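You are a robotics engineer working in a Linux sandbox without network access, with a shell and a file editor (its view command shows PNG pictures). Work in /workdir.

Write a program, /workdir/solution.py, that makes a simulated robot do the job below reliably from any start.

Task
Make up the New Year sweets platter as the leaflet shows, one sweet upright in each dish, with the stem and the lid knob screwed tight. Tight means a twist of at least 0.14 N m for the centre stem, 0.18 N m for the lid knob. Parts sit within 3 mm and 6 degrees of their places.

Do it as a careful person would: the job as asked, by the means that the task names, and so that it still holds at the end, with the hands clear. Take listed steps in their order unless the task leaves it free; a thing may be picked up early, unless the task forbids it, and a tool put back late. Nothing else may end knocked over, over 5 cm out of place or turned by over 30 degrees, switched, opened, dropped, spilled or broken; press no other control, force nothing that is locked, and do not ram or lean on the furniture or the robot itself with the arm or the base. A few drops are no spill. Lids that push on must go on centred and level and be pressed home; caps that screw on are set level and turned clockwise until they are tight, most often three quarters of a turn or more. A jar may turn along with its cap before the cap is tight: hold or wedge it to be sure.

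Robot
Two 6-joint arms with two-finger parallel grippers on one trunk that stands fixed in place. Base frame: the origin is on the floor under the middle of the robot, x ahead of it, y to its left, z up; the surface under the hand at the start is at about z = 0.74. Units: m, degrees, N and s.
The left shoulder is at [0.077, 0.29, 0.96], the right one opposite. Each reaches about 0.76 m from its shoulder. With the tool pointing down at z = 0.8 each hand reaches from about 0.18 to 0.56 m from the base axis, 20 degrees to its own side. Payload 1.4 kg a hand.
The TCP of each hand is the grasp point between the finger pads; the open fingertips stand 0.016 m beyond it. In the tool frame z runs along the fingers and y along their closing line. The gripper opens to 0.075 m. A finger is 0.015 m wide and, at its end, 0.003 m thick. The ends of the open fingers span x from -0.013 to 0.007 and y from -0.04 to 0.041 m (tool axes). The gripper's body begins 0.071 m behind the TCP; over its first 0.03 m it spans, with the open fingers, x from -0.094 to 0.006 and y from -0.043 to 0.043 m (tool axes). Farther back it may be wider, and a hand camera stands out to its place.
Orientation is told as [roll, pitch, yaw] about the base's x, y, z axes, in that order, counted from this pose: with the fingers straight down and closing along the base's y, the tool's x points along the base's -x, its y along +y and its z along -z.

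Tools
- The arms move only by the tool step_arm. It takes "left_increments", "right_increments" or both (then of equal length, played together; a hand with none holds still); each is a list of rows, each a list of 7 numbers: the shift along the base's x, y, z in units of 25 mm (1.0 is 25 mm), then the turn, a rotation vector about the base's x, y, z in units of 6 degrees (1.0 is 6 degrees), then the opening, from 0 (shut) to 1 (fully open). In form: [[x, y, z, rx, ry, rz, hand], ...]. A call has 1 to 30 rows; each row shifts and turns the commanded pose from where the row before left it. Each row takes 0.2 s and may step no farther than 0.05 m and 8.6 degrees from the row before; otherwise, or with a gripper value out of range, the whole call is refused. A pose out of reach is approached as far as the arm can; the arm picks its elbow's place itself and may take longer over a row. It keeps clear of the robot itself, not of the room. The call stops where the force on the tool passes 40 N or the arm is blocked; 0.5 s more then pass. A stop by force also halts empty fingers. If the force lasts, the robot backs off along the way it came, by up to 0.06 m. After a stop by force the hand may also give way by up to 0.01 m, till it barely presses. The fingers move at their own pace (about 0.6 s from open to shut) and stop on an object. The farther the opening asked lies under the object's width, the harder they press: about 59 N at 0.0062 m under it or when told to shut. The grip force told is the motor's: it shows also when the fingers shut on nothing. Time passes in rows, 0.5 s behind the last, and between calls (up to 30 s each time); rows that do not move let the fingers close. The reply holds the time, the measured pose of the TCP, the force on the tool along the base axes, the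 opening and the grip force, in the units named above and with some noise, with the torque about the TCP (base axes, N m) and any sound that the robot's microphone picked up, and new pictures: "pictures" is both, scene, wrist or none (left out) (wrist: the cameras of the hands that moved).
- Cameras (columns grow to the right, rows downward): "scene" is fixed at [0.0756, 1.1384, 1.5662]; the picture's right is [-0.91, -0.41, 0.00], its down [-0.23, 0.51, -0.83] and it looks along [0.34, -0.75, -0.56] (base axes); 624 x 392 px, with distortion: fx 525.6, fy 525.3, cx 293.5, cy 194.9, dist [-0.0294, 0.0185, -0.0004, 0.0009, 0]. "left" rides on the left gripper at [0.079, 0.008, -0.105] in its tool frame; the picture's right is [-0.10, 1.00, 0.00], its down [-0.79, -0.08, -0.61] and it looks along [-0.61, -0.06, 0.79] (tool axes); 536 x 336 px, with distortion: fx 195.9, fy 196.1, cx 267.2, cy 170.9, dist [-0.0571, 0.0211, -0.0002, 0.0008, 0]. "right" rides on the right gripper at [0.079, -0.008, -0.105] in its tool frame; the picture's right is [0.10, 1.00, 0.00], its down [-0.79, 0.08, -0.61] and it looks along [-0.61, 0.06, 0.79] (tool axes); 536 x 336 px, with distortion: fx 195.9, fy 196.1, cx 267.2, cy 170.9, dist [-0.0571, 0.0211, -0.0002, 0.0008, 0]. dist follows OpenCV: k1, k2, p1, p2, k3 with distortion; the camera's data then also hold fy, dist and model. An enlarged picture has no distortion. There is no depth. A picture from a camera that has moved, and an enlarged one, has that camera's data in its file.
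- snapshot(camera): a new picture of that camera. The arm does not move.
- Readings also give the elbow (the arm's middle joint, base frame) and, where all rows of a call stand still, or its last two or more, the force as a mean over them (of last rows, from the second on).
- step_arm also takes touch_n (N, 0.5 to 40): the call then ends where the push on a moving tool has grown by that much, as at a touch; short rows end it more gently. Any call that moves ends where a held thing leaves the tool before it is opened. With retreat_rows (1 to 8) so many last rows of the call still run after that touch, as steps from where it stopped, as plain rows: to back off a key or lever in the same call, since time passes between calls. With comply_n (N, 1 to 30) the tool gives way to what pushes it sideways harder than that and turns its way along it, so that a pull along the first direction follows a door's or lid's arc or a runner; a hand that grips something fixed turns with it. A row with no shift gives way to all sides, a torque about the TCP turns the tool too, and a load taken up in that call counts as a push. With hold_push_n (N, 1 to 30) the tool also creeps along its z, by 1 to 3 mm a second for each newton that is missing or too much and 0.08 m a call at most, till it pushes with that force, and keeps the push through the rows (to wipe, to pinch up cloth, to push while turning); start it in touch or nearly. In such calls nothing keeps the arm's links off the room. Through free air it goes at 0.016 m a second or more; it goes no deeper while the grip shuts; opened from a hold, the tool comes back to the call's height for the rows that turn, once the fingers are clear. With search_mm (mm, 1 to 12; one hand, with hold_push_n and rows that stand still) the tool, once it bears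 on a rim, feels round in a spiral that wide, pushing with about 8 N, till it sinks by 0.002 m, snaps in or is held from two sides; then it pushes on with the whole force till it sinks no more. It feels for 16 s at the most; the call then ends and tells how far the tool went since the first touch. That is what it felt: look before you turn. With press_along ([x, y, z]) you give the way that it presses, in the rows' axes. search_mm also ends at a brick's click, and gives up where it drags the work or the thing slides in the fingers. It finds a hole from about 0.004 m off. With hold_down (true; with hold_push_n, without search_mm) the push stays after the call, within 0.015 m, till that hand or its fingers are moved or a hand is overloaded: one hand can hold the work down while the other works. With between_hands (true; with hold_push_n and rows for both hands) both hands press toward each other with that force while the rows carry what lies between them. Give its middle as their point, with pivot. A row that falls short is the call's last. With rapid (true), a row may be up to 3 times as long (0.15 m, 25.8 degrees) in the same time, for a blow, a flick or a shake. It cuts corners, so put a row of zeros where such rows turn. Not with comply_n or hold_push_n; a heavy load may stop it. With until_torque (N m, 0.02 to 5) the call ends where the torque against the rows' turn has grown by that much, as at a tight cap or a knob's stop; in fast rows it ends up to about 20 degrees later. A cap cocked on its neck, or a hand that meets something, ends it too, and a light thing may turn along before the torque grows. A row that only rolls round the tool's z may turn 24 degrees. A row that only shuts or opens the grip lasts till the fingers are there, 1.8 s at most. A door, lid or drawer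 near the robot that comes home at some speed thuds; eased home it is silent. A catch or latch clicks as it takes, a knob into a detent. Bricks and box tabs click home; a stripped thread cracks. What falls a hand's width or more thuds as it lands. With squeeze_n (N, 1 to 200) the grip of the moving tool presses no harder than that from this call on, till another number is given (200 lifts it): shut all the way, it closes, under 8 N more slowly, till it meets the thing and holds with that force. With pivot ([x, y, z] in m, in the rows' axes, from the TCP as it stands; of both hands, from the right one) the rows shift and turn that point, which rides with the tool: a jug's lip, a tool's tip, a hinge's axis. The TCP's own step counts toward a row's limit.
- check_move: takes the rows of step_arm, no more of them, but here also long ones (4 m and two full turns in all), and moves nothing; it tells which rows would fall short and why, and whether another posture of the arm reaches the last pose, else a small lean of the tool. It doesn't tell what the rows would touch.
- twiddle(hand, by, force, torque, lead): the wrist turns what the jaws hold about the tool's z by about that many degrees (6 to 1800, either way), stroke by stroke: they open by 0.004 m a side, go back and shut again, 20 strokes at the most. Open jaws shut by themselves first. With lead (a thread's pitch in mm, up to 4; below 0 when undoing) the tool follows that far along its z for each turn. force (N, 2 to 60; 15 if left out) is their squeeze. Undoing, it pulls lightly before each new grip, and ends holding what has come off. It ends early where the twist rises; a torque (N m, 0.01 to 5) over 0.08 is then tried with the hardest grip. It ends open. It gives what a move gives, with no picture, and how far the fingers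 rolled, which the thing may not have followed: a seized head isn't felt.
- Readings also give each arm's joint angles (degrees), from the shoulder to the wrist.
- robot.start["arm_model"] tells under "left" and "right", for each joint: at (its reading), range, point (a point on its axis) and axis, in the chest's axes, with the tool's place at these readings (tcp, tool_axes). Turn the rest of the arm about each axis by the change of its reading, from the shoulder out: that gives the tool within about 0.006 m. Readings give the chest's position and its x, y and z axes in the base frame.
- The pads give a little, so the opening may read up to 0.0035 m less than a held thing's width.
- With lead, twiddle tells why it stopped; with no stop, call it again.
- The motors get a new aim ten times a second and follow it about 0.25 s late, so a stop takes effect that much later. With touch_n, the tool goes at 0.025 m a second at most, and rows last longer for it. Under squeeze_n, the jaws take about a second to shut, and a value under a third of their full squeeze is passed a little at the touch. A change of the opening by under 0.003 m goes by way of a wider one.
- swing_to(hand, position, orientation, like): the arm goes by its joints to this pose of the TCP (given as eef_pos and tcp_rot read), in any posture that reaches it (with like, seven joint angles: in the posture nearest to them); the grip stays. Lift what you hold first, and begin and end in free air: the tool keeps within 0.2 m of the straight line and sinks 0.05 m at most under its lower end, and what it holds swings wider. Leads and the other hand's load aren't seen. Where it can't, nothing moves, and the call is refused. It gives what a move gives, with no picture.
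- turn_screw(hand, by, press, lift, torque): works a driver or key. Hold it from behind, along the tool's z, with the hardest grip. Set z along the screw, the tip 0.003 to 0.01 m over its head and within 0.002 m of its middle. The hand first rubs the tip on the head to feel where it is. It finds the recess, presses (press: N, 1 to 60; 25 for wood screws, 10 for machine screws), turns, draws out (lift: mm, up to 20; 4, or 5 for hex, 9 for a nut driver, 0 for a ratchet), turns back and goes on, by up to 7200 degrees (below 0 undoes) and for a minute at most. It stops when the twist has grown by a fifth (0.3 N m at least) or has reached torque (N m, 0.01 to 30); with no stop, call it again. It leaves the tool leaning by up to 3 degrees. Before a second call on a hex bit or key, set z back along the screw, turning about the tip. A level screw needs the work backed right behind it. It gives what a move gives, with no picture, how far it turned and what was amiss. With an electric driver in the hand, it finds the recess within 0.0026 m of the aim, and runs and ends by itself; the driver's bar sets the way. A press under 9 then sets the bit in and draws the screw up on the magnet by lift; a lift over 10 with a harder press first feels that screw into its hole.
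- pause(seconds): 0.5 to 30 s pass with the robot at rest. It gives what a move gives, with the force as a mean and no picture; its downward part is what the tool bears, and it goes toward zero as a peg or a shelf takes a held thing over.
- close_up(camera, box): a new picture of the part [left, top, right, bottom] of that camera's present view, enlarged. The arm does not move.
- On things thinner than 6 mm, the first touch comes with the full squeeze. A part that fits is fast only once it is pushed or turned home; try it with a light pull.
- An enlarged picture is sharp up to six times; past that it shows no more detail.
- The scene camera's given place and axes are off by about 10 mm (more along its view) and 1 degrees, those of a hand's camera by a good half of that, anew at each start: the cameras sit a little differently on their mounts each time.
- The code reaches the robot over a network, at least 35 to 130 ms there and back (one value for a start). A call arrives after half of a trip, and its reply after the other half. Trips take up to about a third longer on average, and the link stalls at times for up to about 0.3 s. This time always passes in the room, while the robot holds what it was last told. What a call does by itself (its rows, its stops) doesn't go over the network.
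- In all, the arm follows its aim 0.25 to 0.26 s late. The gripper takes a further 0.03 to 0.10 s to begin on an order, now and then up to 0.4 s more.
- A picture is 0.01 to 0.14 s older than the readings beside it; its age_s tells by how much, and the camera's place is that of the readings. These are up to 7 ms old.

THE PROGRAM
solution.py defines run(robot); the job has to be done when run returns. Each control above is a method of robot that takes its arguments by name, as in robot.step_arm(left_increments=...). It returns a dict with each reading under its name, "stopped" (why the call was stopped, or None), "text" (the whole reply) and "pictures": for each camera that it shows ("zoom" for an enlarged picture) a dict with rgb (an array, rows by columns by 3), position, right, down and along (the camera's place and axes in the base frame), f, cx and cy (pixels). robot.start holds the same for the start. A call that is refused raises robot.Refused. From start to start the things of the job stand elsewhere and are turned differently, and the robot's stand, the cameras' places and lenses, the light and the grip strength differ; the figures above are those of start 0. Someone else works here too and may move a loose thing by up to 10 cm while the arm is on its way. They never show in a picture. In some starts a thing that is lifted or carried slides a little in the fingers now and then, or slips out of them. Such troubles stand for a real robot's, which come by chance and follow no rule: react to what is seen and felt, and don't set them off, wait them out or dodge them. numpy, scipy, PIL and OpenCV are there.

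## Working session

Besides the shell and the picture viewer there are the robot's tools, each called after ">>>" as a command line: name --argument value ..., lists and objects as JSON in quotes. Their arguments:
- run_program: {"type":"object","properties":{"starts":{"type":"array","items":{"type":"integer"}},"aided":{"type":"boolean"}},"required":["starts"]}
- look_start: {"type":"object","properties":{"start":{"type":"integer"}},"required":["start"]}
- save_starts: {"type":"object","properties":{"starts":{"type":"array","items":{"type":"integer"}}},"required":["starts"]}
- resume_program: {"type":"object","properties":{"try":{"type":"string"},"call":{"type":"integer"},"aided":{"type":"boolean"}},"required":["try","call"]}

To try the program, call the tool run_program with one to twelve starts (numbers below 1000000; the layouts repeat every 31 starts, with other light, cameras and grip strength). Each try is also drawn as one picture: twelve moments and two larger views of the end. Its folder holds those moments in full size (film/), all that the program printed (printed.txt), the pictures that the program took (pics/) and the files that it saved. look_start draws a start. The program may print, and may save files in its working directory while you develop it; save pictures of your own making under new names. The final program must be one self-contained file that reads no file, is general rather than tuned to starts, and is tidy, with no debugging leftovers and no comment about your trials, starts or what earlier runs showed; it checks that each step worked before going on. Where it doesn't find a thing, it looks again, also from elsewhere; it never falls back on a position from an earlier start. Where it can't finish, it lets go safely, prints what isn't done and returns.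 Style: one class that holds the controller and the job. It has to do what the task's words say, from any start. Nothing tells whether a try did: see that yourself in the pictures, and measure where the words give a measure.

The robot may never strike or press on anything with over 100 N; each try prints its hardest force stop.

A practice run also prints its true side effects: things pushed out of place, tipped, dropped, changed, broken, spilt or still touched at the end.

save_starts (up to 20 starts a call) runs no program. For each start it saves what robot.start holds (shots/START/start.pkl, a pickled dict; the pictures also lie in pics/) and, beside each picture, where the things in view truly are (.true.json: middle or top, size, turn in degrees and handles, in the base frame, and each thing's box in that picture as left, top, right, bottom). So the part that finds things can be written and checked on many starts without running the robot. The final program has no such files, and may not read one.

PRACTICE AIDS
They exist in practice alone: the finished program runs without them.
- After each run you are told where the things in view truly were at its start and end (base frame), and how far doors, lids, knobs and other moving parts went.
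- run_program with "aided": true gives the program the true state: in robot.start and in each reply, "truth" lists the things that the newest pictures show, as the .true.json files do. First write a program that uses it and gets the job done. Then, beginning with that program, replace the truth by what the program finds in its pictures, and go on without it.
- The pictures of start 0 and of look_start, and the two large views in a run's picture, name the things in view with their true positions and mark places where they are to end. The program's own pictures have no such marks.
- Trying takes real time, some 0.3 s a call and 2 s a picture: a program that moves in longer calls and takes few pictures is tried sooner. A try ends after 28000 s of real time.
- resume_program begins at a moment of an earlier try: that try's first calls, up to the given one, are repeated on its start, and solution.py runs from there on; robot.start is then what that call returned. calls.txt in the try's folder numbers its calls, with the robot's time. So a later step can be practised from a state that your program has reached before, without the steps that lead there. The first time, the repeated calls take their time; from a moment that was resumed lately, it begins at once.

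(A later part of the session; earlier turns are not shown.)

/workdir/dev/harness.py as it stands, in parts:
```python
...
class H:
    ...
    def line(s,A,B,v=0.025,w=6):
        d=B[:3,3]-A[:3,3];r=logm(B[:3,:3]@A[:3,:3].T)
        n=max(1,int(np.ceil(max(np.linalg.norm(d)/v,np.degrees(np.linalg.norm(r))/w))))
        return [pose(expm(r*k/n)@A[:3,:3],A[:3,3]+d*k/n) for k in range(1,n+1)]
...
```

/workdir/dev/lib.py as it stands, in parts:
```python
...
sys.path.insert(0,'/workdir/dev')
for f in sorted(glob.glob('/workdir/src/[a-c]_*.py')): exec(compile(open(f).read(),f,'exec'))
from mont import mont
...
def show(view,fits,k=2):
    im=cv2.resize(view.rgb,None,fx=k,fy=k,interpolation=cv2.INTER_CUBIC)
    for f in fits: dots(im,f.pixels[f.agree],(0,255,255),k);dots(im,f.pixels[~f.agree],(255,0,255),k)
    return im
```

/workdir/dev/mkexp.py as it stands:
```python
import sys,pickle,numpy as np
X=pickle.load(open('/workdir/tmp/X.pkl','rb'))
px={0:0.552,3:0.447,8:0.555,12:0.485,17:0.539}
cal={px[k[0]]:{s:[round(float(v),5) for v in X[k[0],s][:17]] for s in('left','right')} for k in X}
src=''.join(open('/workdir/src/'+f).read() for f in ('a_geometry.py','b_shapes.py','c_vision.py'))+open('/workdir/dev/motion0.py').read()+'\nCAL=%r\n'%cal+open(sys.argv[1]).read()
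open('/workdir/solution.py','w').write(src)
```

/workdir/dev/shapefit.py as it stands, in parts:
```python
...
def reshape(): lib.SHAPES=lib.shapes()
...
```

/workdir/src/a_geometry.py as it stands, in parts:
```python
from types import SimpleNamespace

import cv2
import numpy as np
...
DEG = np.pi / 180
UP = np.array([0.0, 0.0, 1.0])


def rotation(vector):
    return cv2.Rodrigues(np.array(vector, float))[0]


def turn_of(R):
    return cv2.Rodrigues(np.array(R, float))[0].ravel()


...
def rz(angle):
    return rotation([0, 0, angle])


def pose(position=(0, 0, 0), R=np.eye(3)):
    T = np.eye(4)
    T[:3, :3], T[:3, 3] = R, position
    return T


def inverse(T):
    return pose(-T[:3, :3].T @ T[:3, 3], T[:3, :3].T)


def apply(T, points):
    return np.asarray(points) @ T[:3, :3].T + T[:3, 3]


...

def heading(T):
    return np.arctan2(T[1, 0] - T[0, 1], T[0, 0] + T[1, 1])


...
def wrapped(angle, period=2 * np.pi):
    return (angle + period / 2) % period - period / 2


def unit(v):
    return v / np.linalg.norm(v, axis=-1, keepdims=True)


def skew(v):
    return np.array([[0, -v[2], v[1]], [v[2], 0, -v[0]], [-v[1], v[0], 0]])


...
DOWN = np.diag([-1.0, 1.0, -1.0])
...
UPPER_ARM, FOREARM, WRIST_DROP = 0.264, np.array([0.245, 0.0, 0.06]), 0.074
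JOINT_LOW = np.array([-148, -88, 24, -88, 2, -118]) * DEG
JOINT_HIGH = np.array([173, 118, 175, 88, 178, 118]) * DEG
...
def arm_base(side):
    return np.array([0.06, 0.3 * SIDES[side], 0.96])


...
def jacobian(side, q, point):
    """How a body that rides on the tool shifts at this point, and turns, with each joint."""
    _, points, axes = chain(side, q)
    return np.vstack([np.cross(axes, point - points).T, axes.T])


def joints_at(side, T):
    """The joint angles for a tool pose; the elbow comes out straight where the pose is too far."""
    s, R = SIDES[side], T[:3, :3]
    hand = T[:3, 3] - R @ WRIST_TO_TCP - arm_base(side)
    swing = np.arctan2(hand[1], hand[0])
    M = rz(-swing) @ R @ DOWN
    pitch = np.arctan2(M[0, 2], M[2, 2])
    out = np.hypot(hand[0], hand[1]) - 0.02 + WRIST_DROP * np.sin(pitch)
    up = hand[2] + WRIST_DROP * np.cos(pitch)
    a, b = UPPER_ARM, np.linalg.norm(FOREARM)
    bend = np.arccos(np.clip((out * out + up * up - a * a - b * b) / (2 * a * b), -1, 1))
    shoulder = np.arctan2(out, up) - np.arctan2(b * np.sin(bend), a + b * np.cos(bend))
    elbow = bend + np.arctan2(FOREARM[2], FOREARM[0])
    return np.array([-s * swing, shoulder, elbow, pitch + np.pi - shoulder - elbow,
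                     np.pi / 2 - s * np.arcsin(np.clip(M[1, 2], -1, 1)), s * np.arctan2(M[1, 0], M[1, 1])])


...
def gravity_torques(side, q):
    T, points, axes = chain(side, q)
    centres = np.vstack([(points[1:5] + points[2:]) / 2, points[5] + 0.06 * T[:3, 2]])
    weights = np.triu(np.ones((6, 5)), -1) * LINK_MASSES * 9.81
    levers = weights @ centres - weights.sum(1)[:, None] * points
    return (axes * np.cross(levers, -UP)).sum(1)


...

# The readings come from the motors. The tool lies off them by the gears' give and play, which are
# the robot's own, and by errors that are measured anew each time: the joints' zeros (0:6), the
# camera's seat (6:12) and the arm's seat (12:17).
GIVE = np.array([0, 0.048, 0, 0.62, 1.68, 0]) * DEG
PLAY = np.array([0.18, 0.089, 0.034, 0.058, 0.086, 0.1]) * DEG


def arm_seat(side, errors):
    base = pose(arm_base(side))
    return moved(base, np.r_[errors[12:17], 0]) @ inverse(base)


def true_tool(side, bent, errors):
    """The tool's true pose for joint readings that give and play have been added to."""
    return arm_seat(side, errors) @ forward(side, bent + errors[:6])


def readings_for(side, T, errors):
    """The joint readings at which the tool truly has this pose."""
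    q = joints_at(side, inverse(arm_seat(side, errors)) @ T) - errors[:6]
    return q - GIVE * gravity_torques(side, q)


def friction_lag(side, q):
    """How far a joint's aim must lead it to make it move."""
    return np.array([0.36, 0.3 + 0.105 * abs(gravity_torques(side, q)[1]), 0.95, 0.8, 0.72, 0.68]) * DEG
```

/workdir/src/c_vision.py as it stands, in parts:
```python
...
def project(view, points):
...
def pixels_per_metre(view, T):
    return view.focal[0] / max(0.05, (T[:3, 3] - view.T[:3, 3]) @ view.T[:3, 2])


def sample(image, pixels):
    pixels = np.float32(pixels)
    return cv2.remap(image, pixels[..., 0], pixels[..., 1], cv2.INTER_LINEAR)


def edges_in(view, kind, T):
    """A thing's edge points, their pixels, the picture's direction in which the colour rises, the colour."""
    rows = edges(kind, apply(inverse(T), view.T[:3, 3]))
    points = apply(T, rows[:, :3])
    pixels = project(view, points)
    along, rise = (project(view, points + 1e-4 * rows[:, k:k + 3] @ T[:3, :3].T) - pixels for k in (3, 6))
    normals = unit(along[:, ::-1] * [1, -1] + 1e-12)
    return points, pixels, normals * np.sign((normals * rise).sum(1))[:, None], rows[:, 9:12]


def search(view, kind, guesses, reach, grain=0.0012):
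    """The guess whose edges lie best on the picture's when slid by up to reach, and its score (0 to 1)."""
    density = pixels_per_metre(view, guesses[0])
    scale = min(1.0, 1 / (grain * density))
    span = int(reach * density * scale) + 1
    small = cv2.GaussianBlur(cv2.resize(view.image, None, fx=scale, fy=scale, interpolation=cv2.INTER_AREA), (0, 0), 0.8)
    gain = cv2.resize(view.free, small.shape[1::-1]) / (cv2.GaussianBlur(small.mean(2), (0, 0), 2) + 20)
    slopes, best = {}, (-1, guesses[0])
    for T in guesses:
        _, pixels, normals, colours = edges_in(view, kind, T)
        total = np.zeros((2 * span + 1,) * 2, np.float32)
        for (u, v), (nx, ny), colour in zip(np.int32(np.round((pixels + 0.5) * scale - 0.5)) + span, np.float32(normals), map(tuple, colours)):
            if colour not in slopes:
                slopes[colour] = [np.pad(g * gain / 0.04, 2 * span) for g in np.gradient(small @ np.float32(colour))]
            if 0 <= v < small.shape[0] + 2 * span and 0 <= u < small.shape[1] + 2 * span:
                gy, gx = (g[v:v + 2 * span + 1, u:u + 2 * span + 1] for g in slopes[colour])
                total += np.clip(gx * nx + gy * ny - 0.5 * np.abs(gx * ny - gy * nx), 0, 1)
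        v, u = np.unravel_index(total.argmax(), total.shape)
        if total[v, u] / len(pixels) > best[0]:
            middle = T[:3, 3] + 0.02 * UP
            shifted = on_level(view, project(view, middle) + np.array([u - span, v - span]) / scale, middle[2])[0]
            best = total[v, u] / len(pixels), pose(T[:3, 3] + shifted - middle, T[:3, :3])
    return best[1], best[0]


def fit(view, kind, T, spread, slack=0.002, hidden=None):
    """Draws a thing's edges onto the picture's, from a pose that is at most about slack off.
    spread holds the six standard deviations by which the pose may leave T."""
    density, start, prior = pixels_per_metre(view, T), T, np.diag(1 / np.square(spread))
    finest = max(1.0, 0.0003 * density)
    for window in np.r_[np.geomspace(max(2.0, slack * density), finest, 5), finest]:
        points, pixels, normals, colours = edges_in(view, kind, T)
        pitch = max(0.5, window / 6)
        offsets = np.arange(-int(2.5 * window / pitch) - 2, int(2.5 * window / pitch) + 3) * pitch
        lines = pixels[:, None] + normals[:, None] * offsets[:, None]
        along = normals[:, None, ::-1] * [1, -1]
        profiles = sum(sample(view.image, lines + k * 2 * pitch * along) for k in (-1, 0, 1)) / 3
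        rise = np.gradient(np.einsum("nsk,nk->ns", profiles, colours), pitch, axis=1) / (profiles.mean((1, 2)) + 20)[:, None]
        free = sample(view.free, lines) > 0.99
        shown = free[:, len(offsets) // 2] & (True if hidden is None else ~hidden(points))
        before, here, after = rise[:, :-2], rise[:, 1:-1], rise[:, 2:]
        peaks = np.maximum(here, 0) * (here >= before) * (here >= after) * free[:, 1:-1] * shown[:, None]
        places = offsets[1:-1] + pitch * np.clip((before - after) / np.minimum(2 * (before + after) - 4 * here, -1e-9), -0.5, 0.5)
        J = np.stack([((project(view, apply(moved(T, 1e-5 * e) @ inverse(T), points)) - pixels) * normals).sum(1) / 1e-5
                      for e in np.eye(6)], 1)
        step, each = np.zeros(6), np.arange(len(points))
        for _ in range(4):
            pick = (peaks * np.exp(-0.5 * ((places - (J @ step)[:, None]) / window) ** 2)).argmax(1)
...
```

```bash
cd /workdir && mkdir -p old && cp -r src old/src1 && sed -i "s#/workdir/src/\[a-c\]_#/workdir/old/src1/[a-c]_#" dev/lib.py && sed -i "s#/workdir/src/#/workdir/old/src1/#" dev/mkexp.py && python3 - <<'E'
s=open('src/a_geometry.py').read()
s=s.replace('''from types import SimpleNamespace

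import cv2''','''"""Makes up the New Year sweets platter, guided by the two hand cameras."""
from itertools import product
from types import SimpleNamespace

import cv2''')
s=s.replace('''UP = np.array([0.0, 0.0, 1.0])
''','''UP = np.array([0.0, 0.0, 1.0])
TABLE = 0.74
''')
s=s.replace('''def heading(T):''','''def standing(xy, yaw=0.0):
    return pose([*xy, TABLE], rz(yaw))


def heading(T):''')
s=s.replace('''def joints_at(side, T):
    """The joint angles for a tool pose; the elbow comes out straight where the pose is too far."""''','''def joints_at(side, T, straightest=0.0):
    """The joint angles for a tool pose; where it is too far, the elbow goes as straight as allowed."""''')
s=s.replace('''    a, b = UPPER_ARM, np.linalg.norm(FOREARM)
    bend = np.arccos(np.clip((out * out + up * up - a * a - b * b) / (2 * a * b), -1, 1))
''','''    a, b, crook = UPPER_ARM, np.linalg.norm(FOREARM), np.arctan2(FOREARM[2], FOREARM[0])
    bend = max(straightest - crook, np.arccos(np.clip((out * out + up * up - a * a - b * b) / (2 * a * b), -1, 1)))
''').replace("elbow = bend + np.arctan2(FOREARM[2], FOREARM[0])","elbow = bend + crook")
s=s.replace('''

# The readings come from the motors.''','''

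def sweep(side, A, B):
    """Tool poses from A to B that swing round the shoulder and keep a held thing level."""
    base, ends = arm_base(side)[:2], []
    for T in (A, B):
        x, y = T[:2, 3] - base
        swing, twist = np.arctan2(y, x), heading(T[:3, :3] @ DOWN)
        lean = turn_of(rz(-twist) @ T[:3, :3] @ DOWN)
        ends.append(np.r_[swing, np.hypot(x, y), T[2, 3], swing + wrapped(twist - swing), lean])
    count = int(np.linalg.norm((ends[1] - ends[0]) / [0.07, 0.035, 0.035, 0.13, 0.13, 0.13, 0.13])) + 2
    return [pose([*(base + out * rz(swing)[:2, 0]), z], rz(twist) @ rotation(lean) @ DOWN)
            for swing, out, z, twist, *lean in np.linspace(*ends, count)]


# The readings come from the motors.''')
s=s.replace('''PLAY = np.array([0.18, 0.089, 0.034, 0.058, 0.086, 0.1]) * DEG
''','''PLAY = np.array([0.18, 0.089, 0.034, 0.058, 0.086, 0.1]) * DEG
ERROR_MEANS = np.r_[np.zeros(16), -1.0 * DEG]
ERROR_SPREADS = np.r_[[3 * DEG] * 6, [0.008] * 3, [0.6 * DEG] * 3, [0.012] * 3, 0.3 * DEG, 0.45 * DEG]
ERROR_DRIFTS = np.r_[[0.04 * DEG] * 6, np.zeros(11)]
''')
a=s.index('def readings_for');b=s.index('def friction_lag')
s=s[:a]+'''def sensitivity(side, bent, errors, mount, point):
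    """How a thing that the camera sees at this point seems to shift and turn with each error."""
    tool = true_tool(side, bent, errors)

    def about(centre):
        return np.block([[np.eye(3), skew(centre - point)], [np.zeros((3, 3)), np.eye(3)]])

    return np.hstack([jacobian(side, bent + errors[:6], apply(inverse(arm_seat(side, errors)), point)),
                      about(apply(tool, mount[:3, 3] + errors[6:9])) @ np.kron(np.eye(2), tool[:3, :3]),
                      about(arm_base(side))[:, :5]])


def rough_readings(side, T, errors):
    return joints_at(side, inverse(arm_seat(side, errors)) @ T, JOINT_LOW[2] + errors[2] + 2 * DEG) - errors[:6]


def readings_for(side, T, errors):
    """The joint readings at which the tool truly has this pose, or comes near it."""
    q = rough_readings(side, T, errors)
    return np.clip(q - GIVE * gravity_torques(side, q), JOINT_LOW + 1.5 * DEG, JOINT_HIGH - 1.5 * DEG)


'''+s[b:]
s=s.rstrip('\n')+'\n\n\n'
open('src/a_geometry.py','w').write(s)
E
cat > src/b_shapes.py <<'E'
# ---------------------------------------------------------------- the things and the hand
# A thing's frame has its origin under its middle, with z up. A dish's x points to its curved wall,
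# an ingot's x along its length and the platter's x through a bay that takes a cream dish.

PLATTER_RADIUS, RIM_BORE, RIM_TOP, RIB_TOP, FLOOR, HUB_TOP = 0.1189, 0.1108, 0.0157, 0.0142, 0.006, 0.0115
DISH_ARC, DISH_MIDDLE, DISH_FLAT, DISH_GAP, DISH_WALL, DISH_TOP = 0.1074, 0.0655, 0.0236, 0.0021, 0.0026, 0.024
LID_TOP, BOSS_TOP, STUD_LENGTH, THREAD_LENGTH = 0.038, 0.051, 0.0125, 0.004
DISHES, SWEETS, SMALL = ("cream", "green"), ("jelly", "ingot"), ("jelly", "ingot", "stem", "knob")

# folds: in how many turns it looks the same; patch: the tint, radius and height of its telling colour.
KINDS = {key: SimpleNamespace(name=name, count=count, radius=radius, height=height, folds=folds, patch=patch)
         for key, name, count, radius, height, folds, patch in [
    ("platter", "platter", 1, 0.119, 0.024, 6, ("red", 0.11, 0.01)),
    ("stem", "centre stem", 1, 0.013, 0.068, 24, ("gold", 0.014, 0.022)),
    ("cream", "cream dish", 3, 0.058, 0.024, 1, ("pale", 0.04, 0.015)),
    ("green", "green dish", 3, 0.058, 0.024, 1, ("green", 0.04, 0.015)),
    ("jelly", "jelly cup", 3, 0.022, 0.032, 24, ("gold", 0.018, 0.025)),
    ("ingot", "chocolate ingot", 3, 0.024, 0.031, 2, ("gold", 0.018, 0.016)),
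    ("lid", "lid", 1, 0.118, 0.051, 24, ("red", 0.014, 0.046)),
    ("knob", "lid knob", 1, 0.014, 0.026, 24, ("gold", 0.014, 0.013))]}

# Mixes of red, green and blue that rise into a thing, whatever lies behind it.
RED, GOLD, WHITE = (0.7, -0.7, 0), (0, 1, -1.3), (-0.3, 0.3, 1)
GREEN, ORANGE, GREY = (-1, 0.8, 0.2), (0.7, 0, -1), (-1, -0.5, 2)
LIGHT, DARK, LIT_RED, LIT_GREEN = (0.4, 0.7, 0.7), (-0.4, -0.7, -0.7), (1, -0.2, -0.2), (0.2, 1, 0.6)


def ring(radius, z, across=None, corners=48):
    a = np.linspace(0, 2 * np.pi, corners + 1)
    return np.c_[radius * np.cos(a), (across or radius) * np.sin(a), np.full(len(a), z)]


def dome(radius, z0, z1):
    return [ring(radius * np.cos(a), z0 + (z1 - z0) * np.sin(a)) for a in (0, 0.3, 0.6, 0.9, 1.2, 1.5)]


def petal(inset, z):
    """A dish's outline, anticlockwise."""
    radius, flat, gap = DISH_ARC - inset, DISH_FLAT + inset, DISH_GAP + inset
    half = (flat / 2 - gap) / np.cos(30 * DEG)
    a = np.linspace(-1, 1, 25) * (30 * DEG - np.arcsin(gap / radius))
    xy = np.vstack([[flat, -half], np.c_[radius * np.cos(a), radius * np.sin(a)], [flat, half], [flat, -half]])
    return np.c_[xy - [DISH_MIDDLE, 0], np.full(len(xy), z)]


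def trace(line, count):
    """Evenly spaced points along a line of corners, and its direction at each."""
    s = np.r_[0, np.cumsum(np.linalg.norm(np.diff(line, axis=0), axis=1))]
    at = (np.arange(count) + 0.5) / count * s[-1]
    ahead, here, behind = (np.transpose([np.interp(at + d * s[-1] / count, s, c) for c in line.T])
                           for d in (0.3, 0, -0.3))
    return here, unit(ahead - behind)


def crease(line, count, colour, sign=1, facing=(-2, 2)):
    """Edge rows along a level line: point, direction, the way the colour rises, the colour,
    and the range in which the line's right-hand side must face the eye for the edge to show."""
    points, along = trace(line, count)
    return np.c_[points, along, sign * np.cross(UP, along), np.tile(np.r_[colour, facing], (count, 1))]


def lump(lines, colour, count):
    """A convex body whose outline is an edge."""
    return np.vstack(lines), colour, count


# A finger's cuts: tool z, its two edges in x, its inner and outer face beyond half the opening.
FINGER = np.array([[0.016, 0.0052, -0.0069, 0.0003, 0.0029], [-0.007, 0.006, -0.0255, 0.0003, 0.0062],
                   [-0.032, 0.006, -0.0524, 0.003, 0.02], [-0.06, 0.006, -0.08, 0.003, 0.03]])


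def finger_lumps(width, pieces=3):
    cuts = [[[x, width / 2 + y, z] for x, y in product(sizes[:2], sizes[2:])] for z, *sizes in FINGER]
    return [np.vstack(cuts[k:k + 2]) * [1, side, 1] for k in range(pieces) for side in (1, -1)]


def hand_points(width):
    """Points all over the hand and its camera, in the tool's frame."""
    def block(*spans, pitch=0.011):
        axes = [np.linspace(low, high, int((high - low) / pitch) + 2) for low, high in spans]
        return np.stack(np.meshgrid(*axes), -1).reshape(-1, 3)

    cuts = [[np.interp(-z, -FINGER[:, 0], sizes) for sizes in FINGER.T] for z in np.arange(0.016, -0.06, -0.005)]
    finger = np.vstack([block((x1, x0), (y0, y1), (z, z), pitch=0.007) for z, x0, x1, y0, y1 in cuts])
    finger += [0, width / 2, 0]
    half = max(0.05, width / 2 + 0.033)
    return np.vstack([finger, finger * [1, -1, 1], block((-0.094, 0.006), (-half, half), (-0.07, -0.06)),
                      block((-0.075, -0.013), (-0.031, 0.031), (-0.2, -0.08), pitch=0.03),
                      block((0.0, 0.102), (-0.023, 0.023), (-0.133, -0.103), pitch=0.016)])


def looks():
    """For each kind, its creases and its lumps."""
    rim, bore = petal(0, DISH_TOP), petal(DISH_WALL, DISH_TOP)
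    edge, turned_to, turned_away = ring(PLATTER_RADIUS, RIM_TOP, corners=120), (0.15, 2), (-2, -0.1)
    ribs = [crease(np.array([[r0, y, RIB_TOP], [r1, y, RIB_TOP]]) @ rz(a).T, 12, LIGHT, 1, turned_to)
            for a in np.arange(30, 360, 60) * DEG for r0, r1, y in ((0.026, 0.1, -0.0004), (0.1, 0.026, 0.0004))]
    return dict(
        platter=([crease(edge, 110, RED, 1, (-2, 0.05)), crease(edge, 110, LIT_RED, 1, (0.2, 2)),
                  crease(ring(RIM_BORE, RIM_TOP, corners=120), 90, LIGHT, -1, (-2, -0.2)),
                  crease(ring(0.0201, HUB_TOP), 24, LIGHT, 1, turned_to), *ribs], []),
        cream=([crease(rim, 80, WHITE), crease(bore, 70, LIGHT, -1, turned_away)], []),
        green=([crease(rim, 80, GREEN, 1, (-2, 0.1)), crease(rim, 80, LIT_GREEN, 1, (0.1, 2)),
                crease(bore, 70, LIT_GREEN, -1, turned_away), crease(petal(0, 0), 40, GREEN, 1, turned_to)], []),
        jelly=([crease(ring(0.022, 0.032), 36, WHITE), crease(ring(0.0182, 0.032), 30, ORANGE)],
               [lump([ring(0.0146, 0), ring(0.0195, 0.03)], ORANGE, 40),
                lump([ring(0.022, 0.032), ring(0.022, 0.031)], None, 0)]),
        ingot=([], [lump([ring(0.0168, 0, 0.0111), ring(0.021, 0.0167, 0.0139)], GOLD, 50),
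                    lump([ring(0.024, 0.0202, 0.0165), ring(0.0213, 0.0222, 0.0149)], GOLD, 60),
                    lump(dome(0.0108, 0.0202, 0.031), GOLD, 30)]),
        knob=([], [lump([ring(0.0138, 0), ring(0.0138, 0.016), *dome(0.0126, 0.016, 0.026)], GOLD, 60)]),
        stem=([], [lump([ring(0.0124, 0), ring(0.0124, 0.038)], GOLD, 60),
                   lump([ring(0.003, 0.038), ring(0.003, 0.066), ring(0.0015, 0.068)], GREY, 24)]),
        lid=([crease(ring(0.0039, BOSS_TOP), 10, RED, -1)],
             [lump([ring(0.015, LID_TOP), ring(0.015, BOSS_TOP)], RED, 36)]),
        skirt=([], [lump([ring(r, z, corners=120) for r, z in ((0.1179, 0), (0.1179, 0.0337), (0.109, LID_TOP))],
                         GREY, 90)]),
        fingers=([], [lump([piece], DARK, 50) for piece in finger_lumps(0.075)]))


def reliefs():
    """For each kind, level lines with their width as seen from above; no width means filled."""
    dish = [(petal(0, 0.003), 0), (petal(DISH_WALL / 2, DISH_TOP), DISH_WALL)]
    ribs = [(np.array([[0, 0, RIB_TOP], [RIM_BORE, 0, RIB_TOP]]) @ rz(a).T, 0.003) for a in np.arange(30, 360, 60) * DEG]
    return dict(platter=[(ring(PLATTER_RADIUS, FLOOR), 0), (ring(0.115, RIM_TOP), 0.008), (ring(0.003, 0.024), 0), *ribs],
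                cream=dish, green=dish, jelly=[(ring(0.022, 0.032), 0)],
                ingot=[(ring(0.024, 0.022, 0.0165), 0), (ring(0.011, 0.031), 0)], knob=[(ring(0.014, 0.026), 0)],
                stem=[(ring(0.0124, 0.038), 0), (ring(0.003, 0.068), 0)],
                lid=[(ring(0.118, LID_TOP), 0), (ring(0.015, BOSS_TOP), 0)])


LOOKS, RELIEFS = looks(), reliefs()


def body_points(kind):
    """Points round a thing's top and foot."""
    top = np.vstack([trace(line, 40)[0] for line, _ in RELIEFS[kind]])
    return np.vstack([top, top * [1, 1, 0]])


def contours(eye, lumps):
    """Edge rows along the outline that a union of convex lumps shows to the eye."""
    ahead = unit(-eye)
    across = unit(np.cross(ahead, [0.01, 0.02, 1]))
    axes = np.c_[across, np.cross(ahead, across), ahead]

    def flat(points):
        p = (points - eye) @ axes
        return p[:, :2] / np.maximum(p[:, 2:], 1e-3)

    hulls = [p[cv2.convexHull(np.float32(1000 * flat(p)), returnPoints=False)[:, 0]] for p, _, _ in lumps]
    hulls = [np.vstack([h, h[:1]]) for h in hulls]
    rows = []
    for hull, (body, colour, count) in zip(hulls, lumps):
        if colour is None:
            continue
        points, along = trace(hull, count)
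        shown = np.ones(count, bool)
        for other in (flat(h) for h in hulls if h is not hull):
            sides, offsets = unit(np.diff(other, axis=0)), flat(points)[:, None] - other[:-1]
            shown &= (sides[:, 0] * offsets[..., 1] - sides[:, 1] * offsets[..., 0]).min(1) < -0.001
        rows.append(np.c_[points, along, unit(body.mean(0) - points), np.tile(colour, (count, 1))][shown])
    return rows


def edges(parts, eye):
    """The edges that a rigid group of (look, pose) shows to an eye, both in the group's frame."""
    rows = []
    for look, T in parts:
        (creases, lumps), own_eye = LOOKS[look], apply(inverse(T), eye)
        found = contours(own_eye, lumps) if lumps else []
        if creases:
            c = np.vstack(creases)
            facing = (np.cross(c[:, 3:6], UP) * unit(own_eye - c[:, :3])).sum(1)
            found.append(c[(facing > c[:, 12]) & (facing <= c[:, 13]), :12])
        e = np.vstack(found)
        rows.append(np.c_[apply(T, e[:, :3]), e[:, 3:6] @ T[:3, :3].T, e[:, 6:9] @ T[:3, :3].T, e[:, 9:]])
    return np.vstack(rows)


def alone(kind):
    return [(look, np.eye(4)) for look in (("lid", "skirt") if kind == "lid" else (kind,))]


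E
python3 - <<'E'
s=open('/workdir/src/c_vision.py').read()
s=s.replace('''def edges_in(view, kind, T):''','''def paint(view, image, points, value, margin):
    """Fills the outline that these points have in the picture, widened by margin (pixels)."""
    hull = cv2.convexHull(np.int32(np.clip(project(view, points), -3000, 3000)))
    cv2.fillConvexPoly(image, hull, value)
    cv2.polylines(image, [hull], True, value, 2 * int(margin) + 1)


def beside_hand(view, tool, width):
    """1 where the picture shows something else than its own hand."""
    free = np.pad(np.ones(np.subtract(view.image.shape[:2], 4), np.float32), 2)
    half = max(0.05, width / 2 + 0.035)
    for piece in finger_lumps(width) + [np.array([*product((-0.094, 0.008), (-half, half), (-0.09, -0.058))])]:
        paint(view, free, apply(tool, piece), 0, 0.009 * view.focal[0])
    return free


def edges_in(view, parts, T):''')
s=s.replace("rows = edges(kind, apply","rows = edges(parts, apply").replace("def search(view, kind, guesses","def search(view, parts, guesses").replace("edges_in(view, kind, T)","edges_in(view, parts, T)")
s=s.replace("def fit(view, kind, T, spread, slack=0.002, hidden=None):","def fit(view, parts, T, spread, slack=0.002, cover=None):")
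s=s.replace('''may leave T."""''','''may leave T.
    cover tells for each pixel the height of the top of whatever else lies there."""''')
s=s.replace("(True if hidden is None else ~hidden(points))","(cover is None or sample(cover, pixels[None])[0] < points[:, 2] + 0.004)")
s=s.rstrip('\n')+'''


def tints(view):
    """Masks of the picture's colours, judged against the table's wood."""
    levels = np.log(cv2.GaussianBlur(view.image, (0, 0), 0.8) + 8)
    red, yellow = levels[..., 0] - levels[..., 1], levels[..., 1] - levels[..., 2]
    wood = (np.abs(red - 0.1) < 0.17) & (np.abs(yellow - 0.28) < 0.17) & (levels[..., 1] > 4.3)
    if wood.any():
        red, yellow = red - np.median(red[wood]), yellow - np.median(yellow[wood])
    return dict(red=(red > 0.45) & (yellow < 0), green=red < -0.35, pale=(yellow < -0.055) & (np.abs(red + 0.1) < 0.1),
                gold=(yellow > 0.25) | ((yellow > 0.1) & (red > 0.12)))


def patches(view, kind, level=TABLE):
    """The places where the picture has a patch of this kind's colour and size, the clearest first."""
    (tint, radius, height), pitch = KINDS[kind].patch, 0.004
    x, y = np.mgrid[0.1:0.9:pitch, -0.8:0.85:pitch]
    points = np.stack([x, y, np.full(x.shape, level + height)], -1)
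    pixels = project(view, points)
    seen = sample(view.free, pixels) * (np.linalg.norm(points - view.T[:3, 3], axis=-1) < 0.6)
    tinted = sample(np.float32(tints(view)[tint]), pixels) * seen
    inner, outer = (cv2.GaussianBlur(tinted, (0, 0), k * radius / pitch)
                    / np.maximum(cv2.GaussianBlur(seen, (0, 0), k * radius / pitch), 0.5) for k in (0.5, 1.2))
    excess = inner - outer
    peaks = (excess > 0.12) & (excess >= cv2.dilate(excess, np.ones((int(radius / pitch) * 2 + 1,) * 2)))
    return points[peaks][np.argsort(-excess[peaks])][:12] - height * UP


def turns_to_try(kind):
    folds = KINDS[kind].folds
    return [0.0] if folds == 24 else (np.arange(24 // folds) - 12 // folds) * 15 * DEG


def candidates(view, kind, level=TABLE):
    """Fits of this kind to the picture's patches."""
    found = []
    for place in patches(view, kind, level):
        guesses = [pose(place, rz(a)) for a in turns_to_try(kind)]
        T, score = search(view, alone(kind), guesses, 0.3 * KINDS[kind].patch[1] + 0.005, 0.0017)
        if score > 0.15:
            found.append(fit(view, alone(kind), T, [0.005, 0.005, 0.002, 0.01, 0.01, yaw_spread(kind)], 0.003))
    return found


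def yaw_spread(kind):
    return 1e-4 if KINDS[kind].folds == 24 else 0.15


def sighting(view, thing, fitted):
    """A fit in the camera's frame, with a weight that allows for blur and for errors of shape."""
    ray, small = fitted.T[:3, 3] - view.T[:3, 3], thing.kind in SMALL
    noise = np.linalg.inv(fitted.information + np.diag([1, 1, 1] + [1e4 if small else 1] * 2 + [1]))
    noise += np.diag(np.square([0.0004] * 3 + [1.0 if small else 0.006] * 2 + [0.006]))
    blur = 0.2 / (KINDS[thing.kind].radius * pixels_per_metre(view, fitted.T))
    noise[:3, :3] += np.outer(ray, ray) * (0.002 + blur + 0.03 * small + 0.01 * (thing.kind == "lid")) ** 2
    axes = np.kron(np.eye(2), view.T[:3, :3])
    return SimpleNamespace(view=view, thing=thing, T=inverse(view.T) @ fitted.T, weight=axes.T @ np.linalg.inv(noise) @ axes)


'''
open('/workdir/src/c_vision.py','w').write(s)
E
```

```text
(no output)
```

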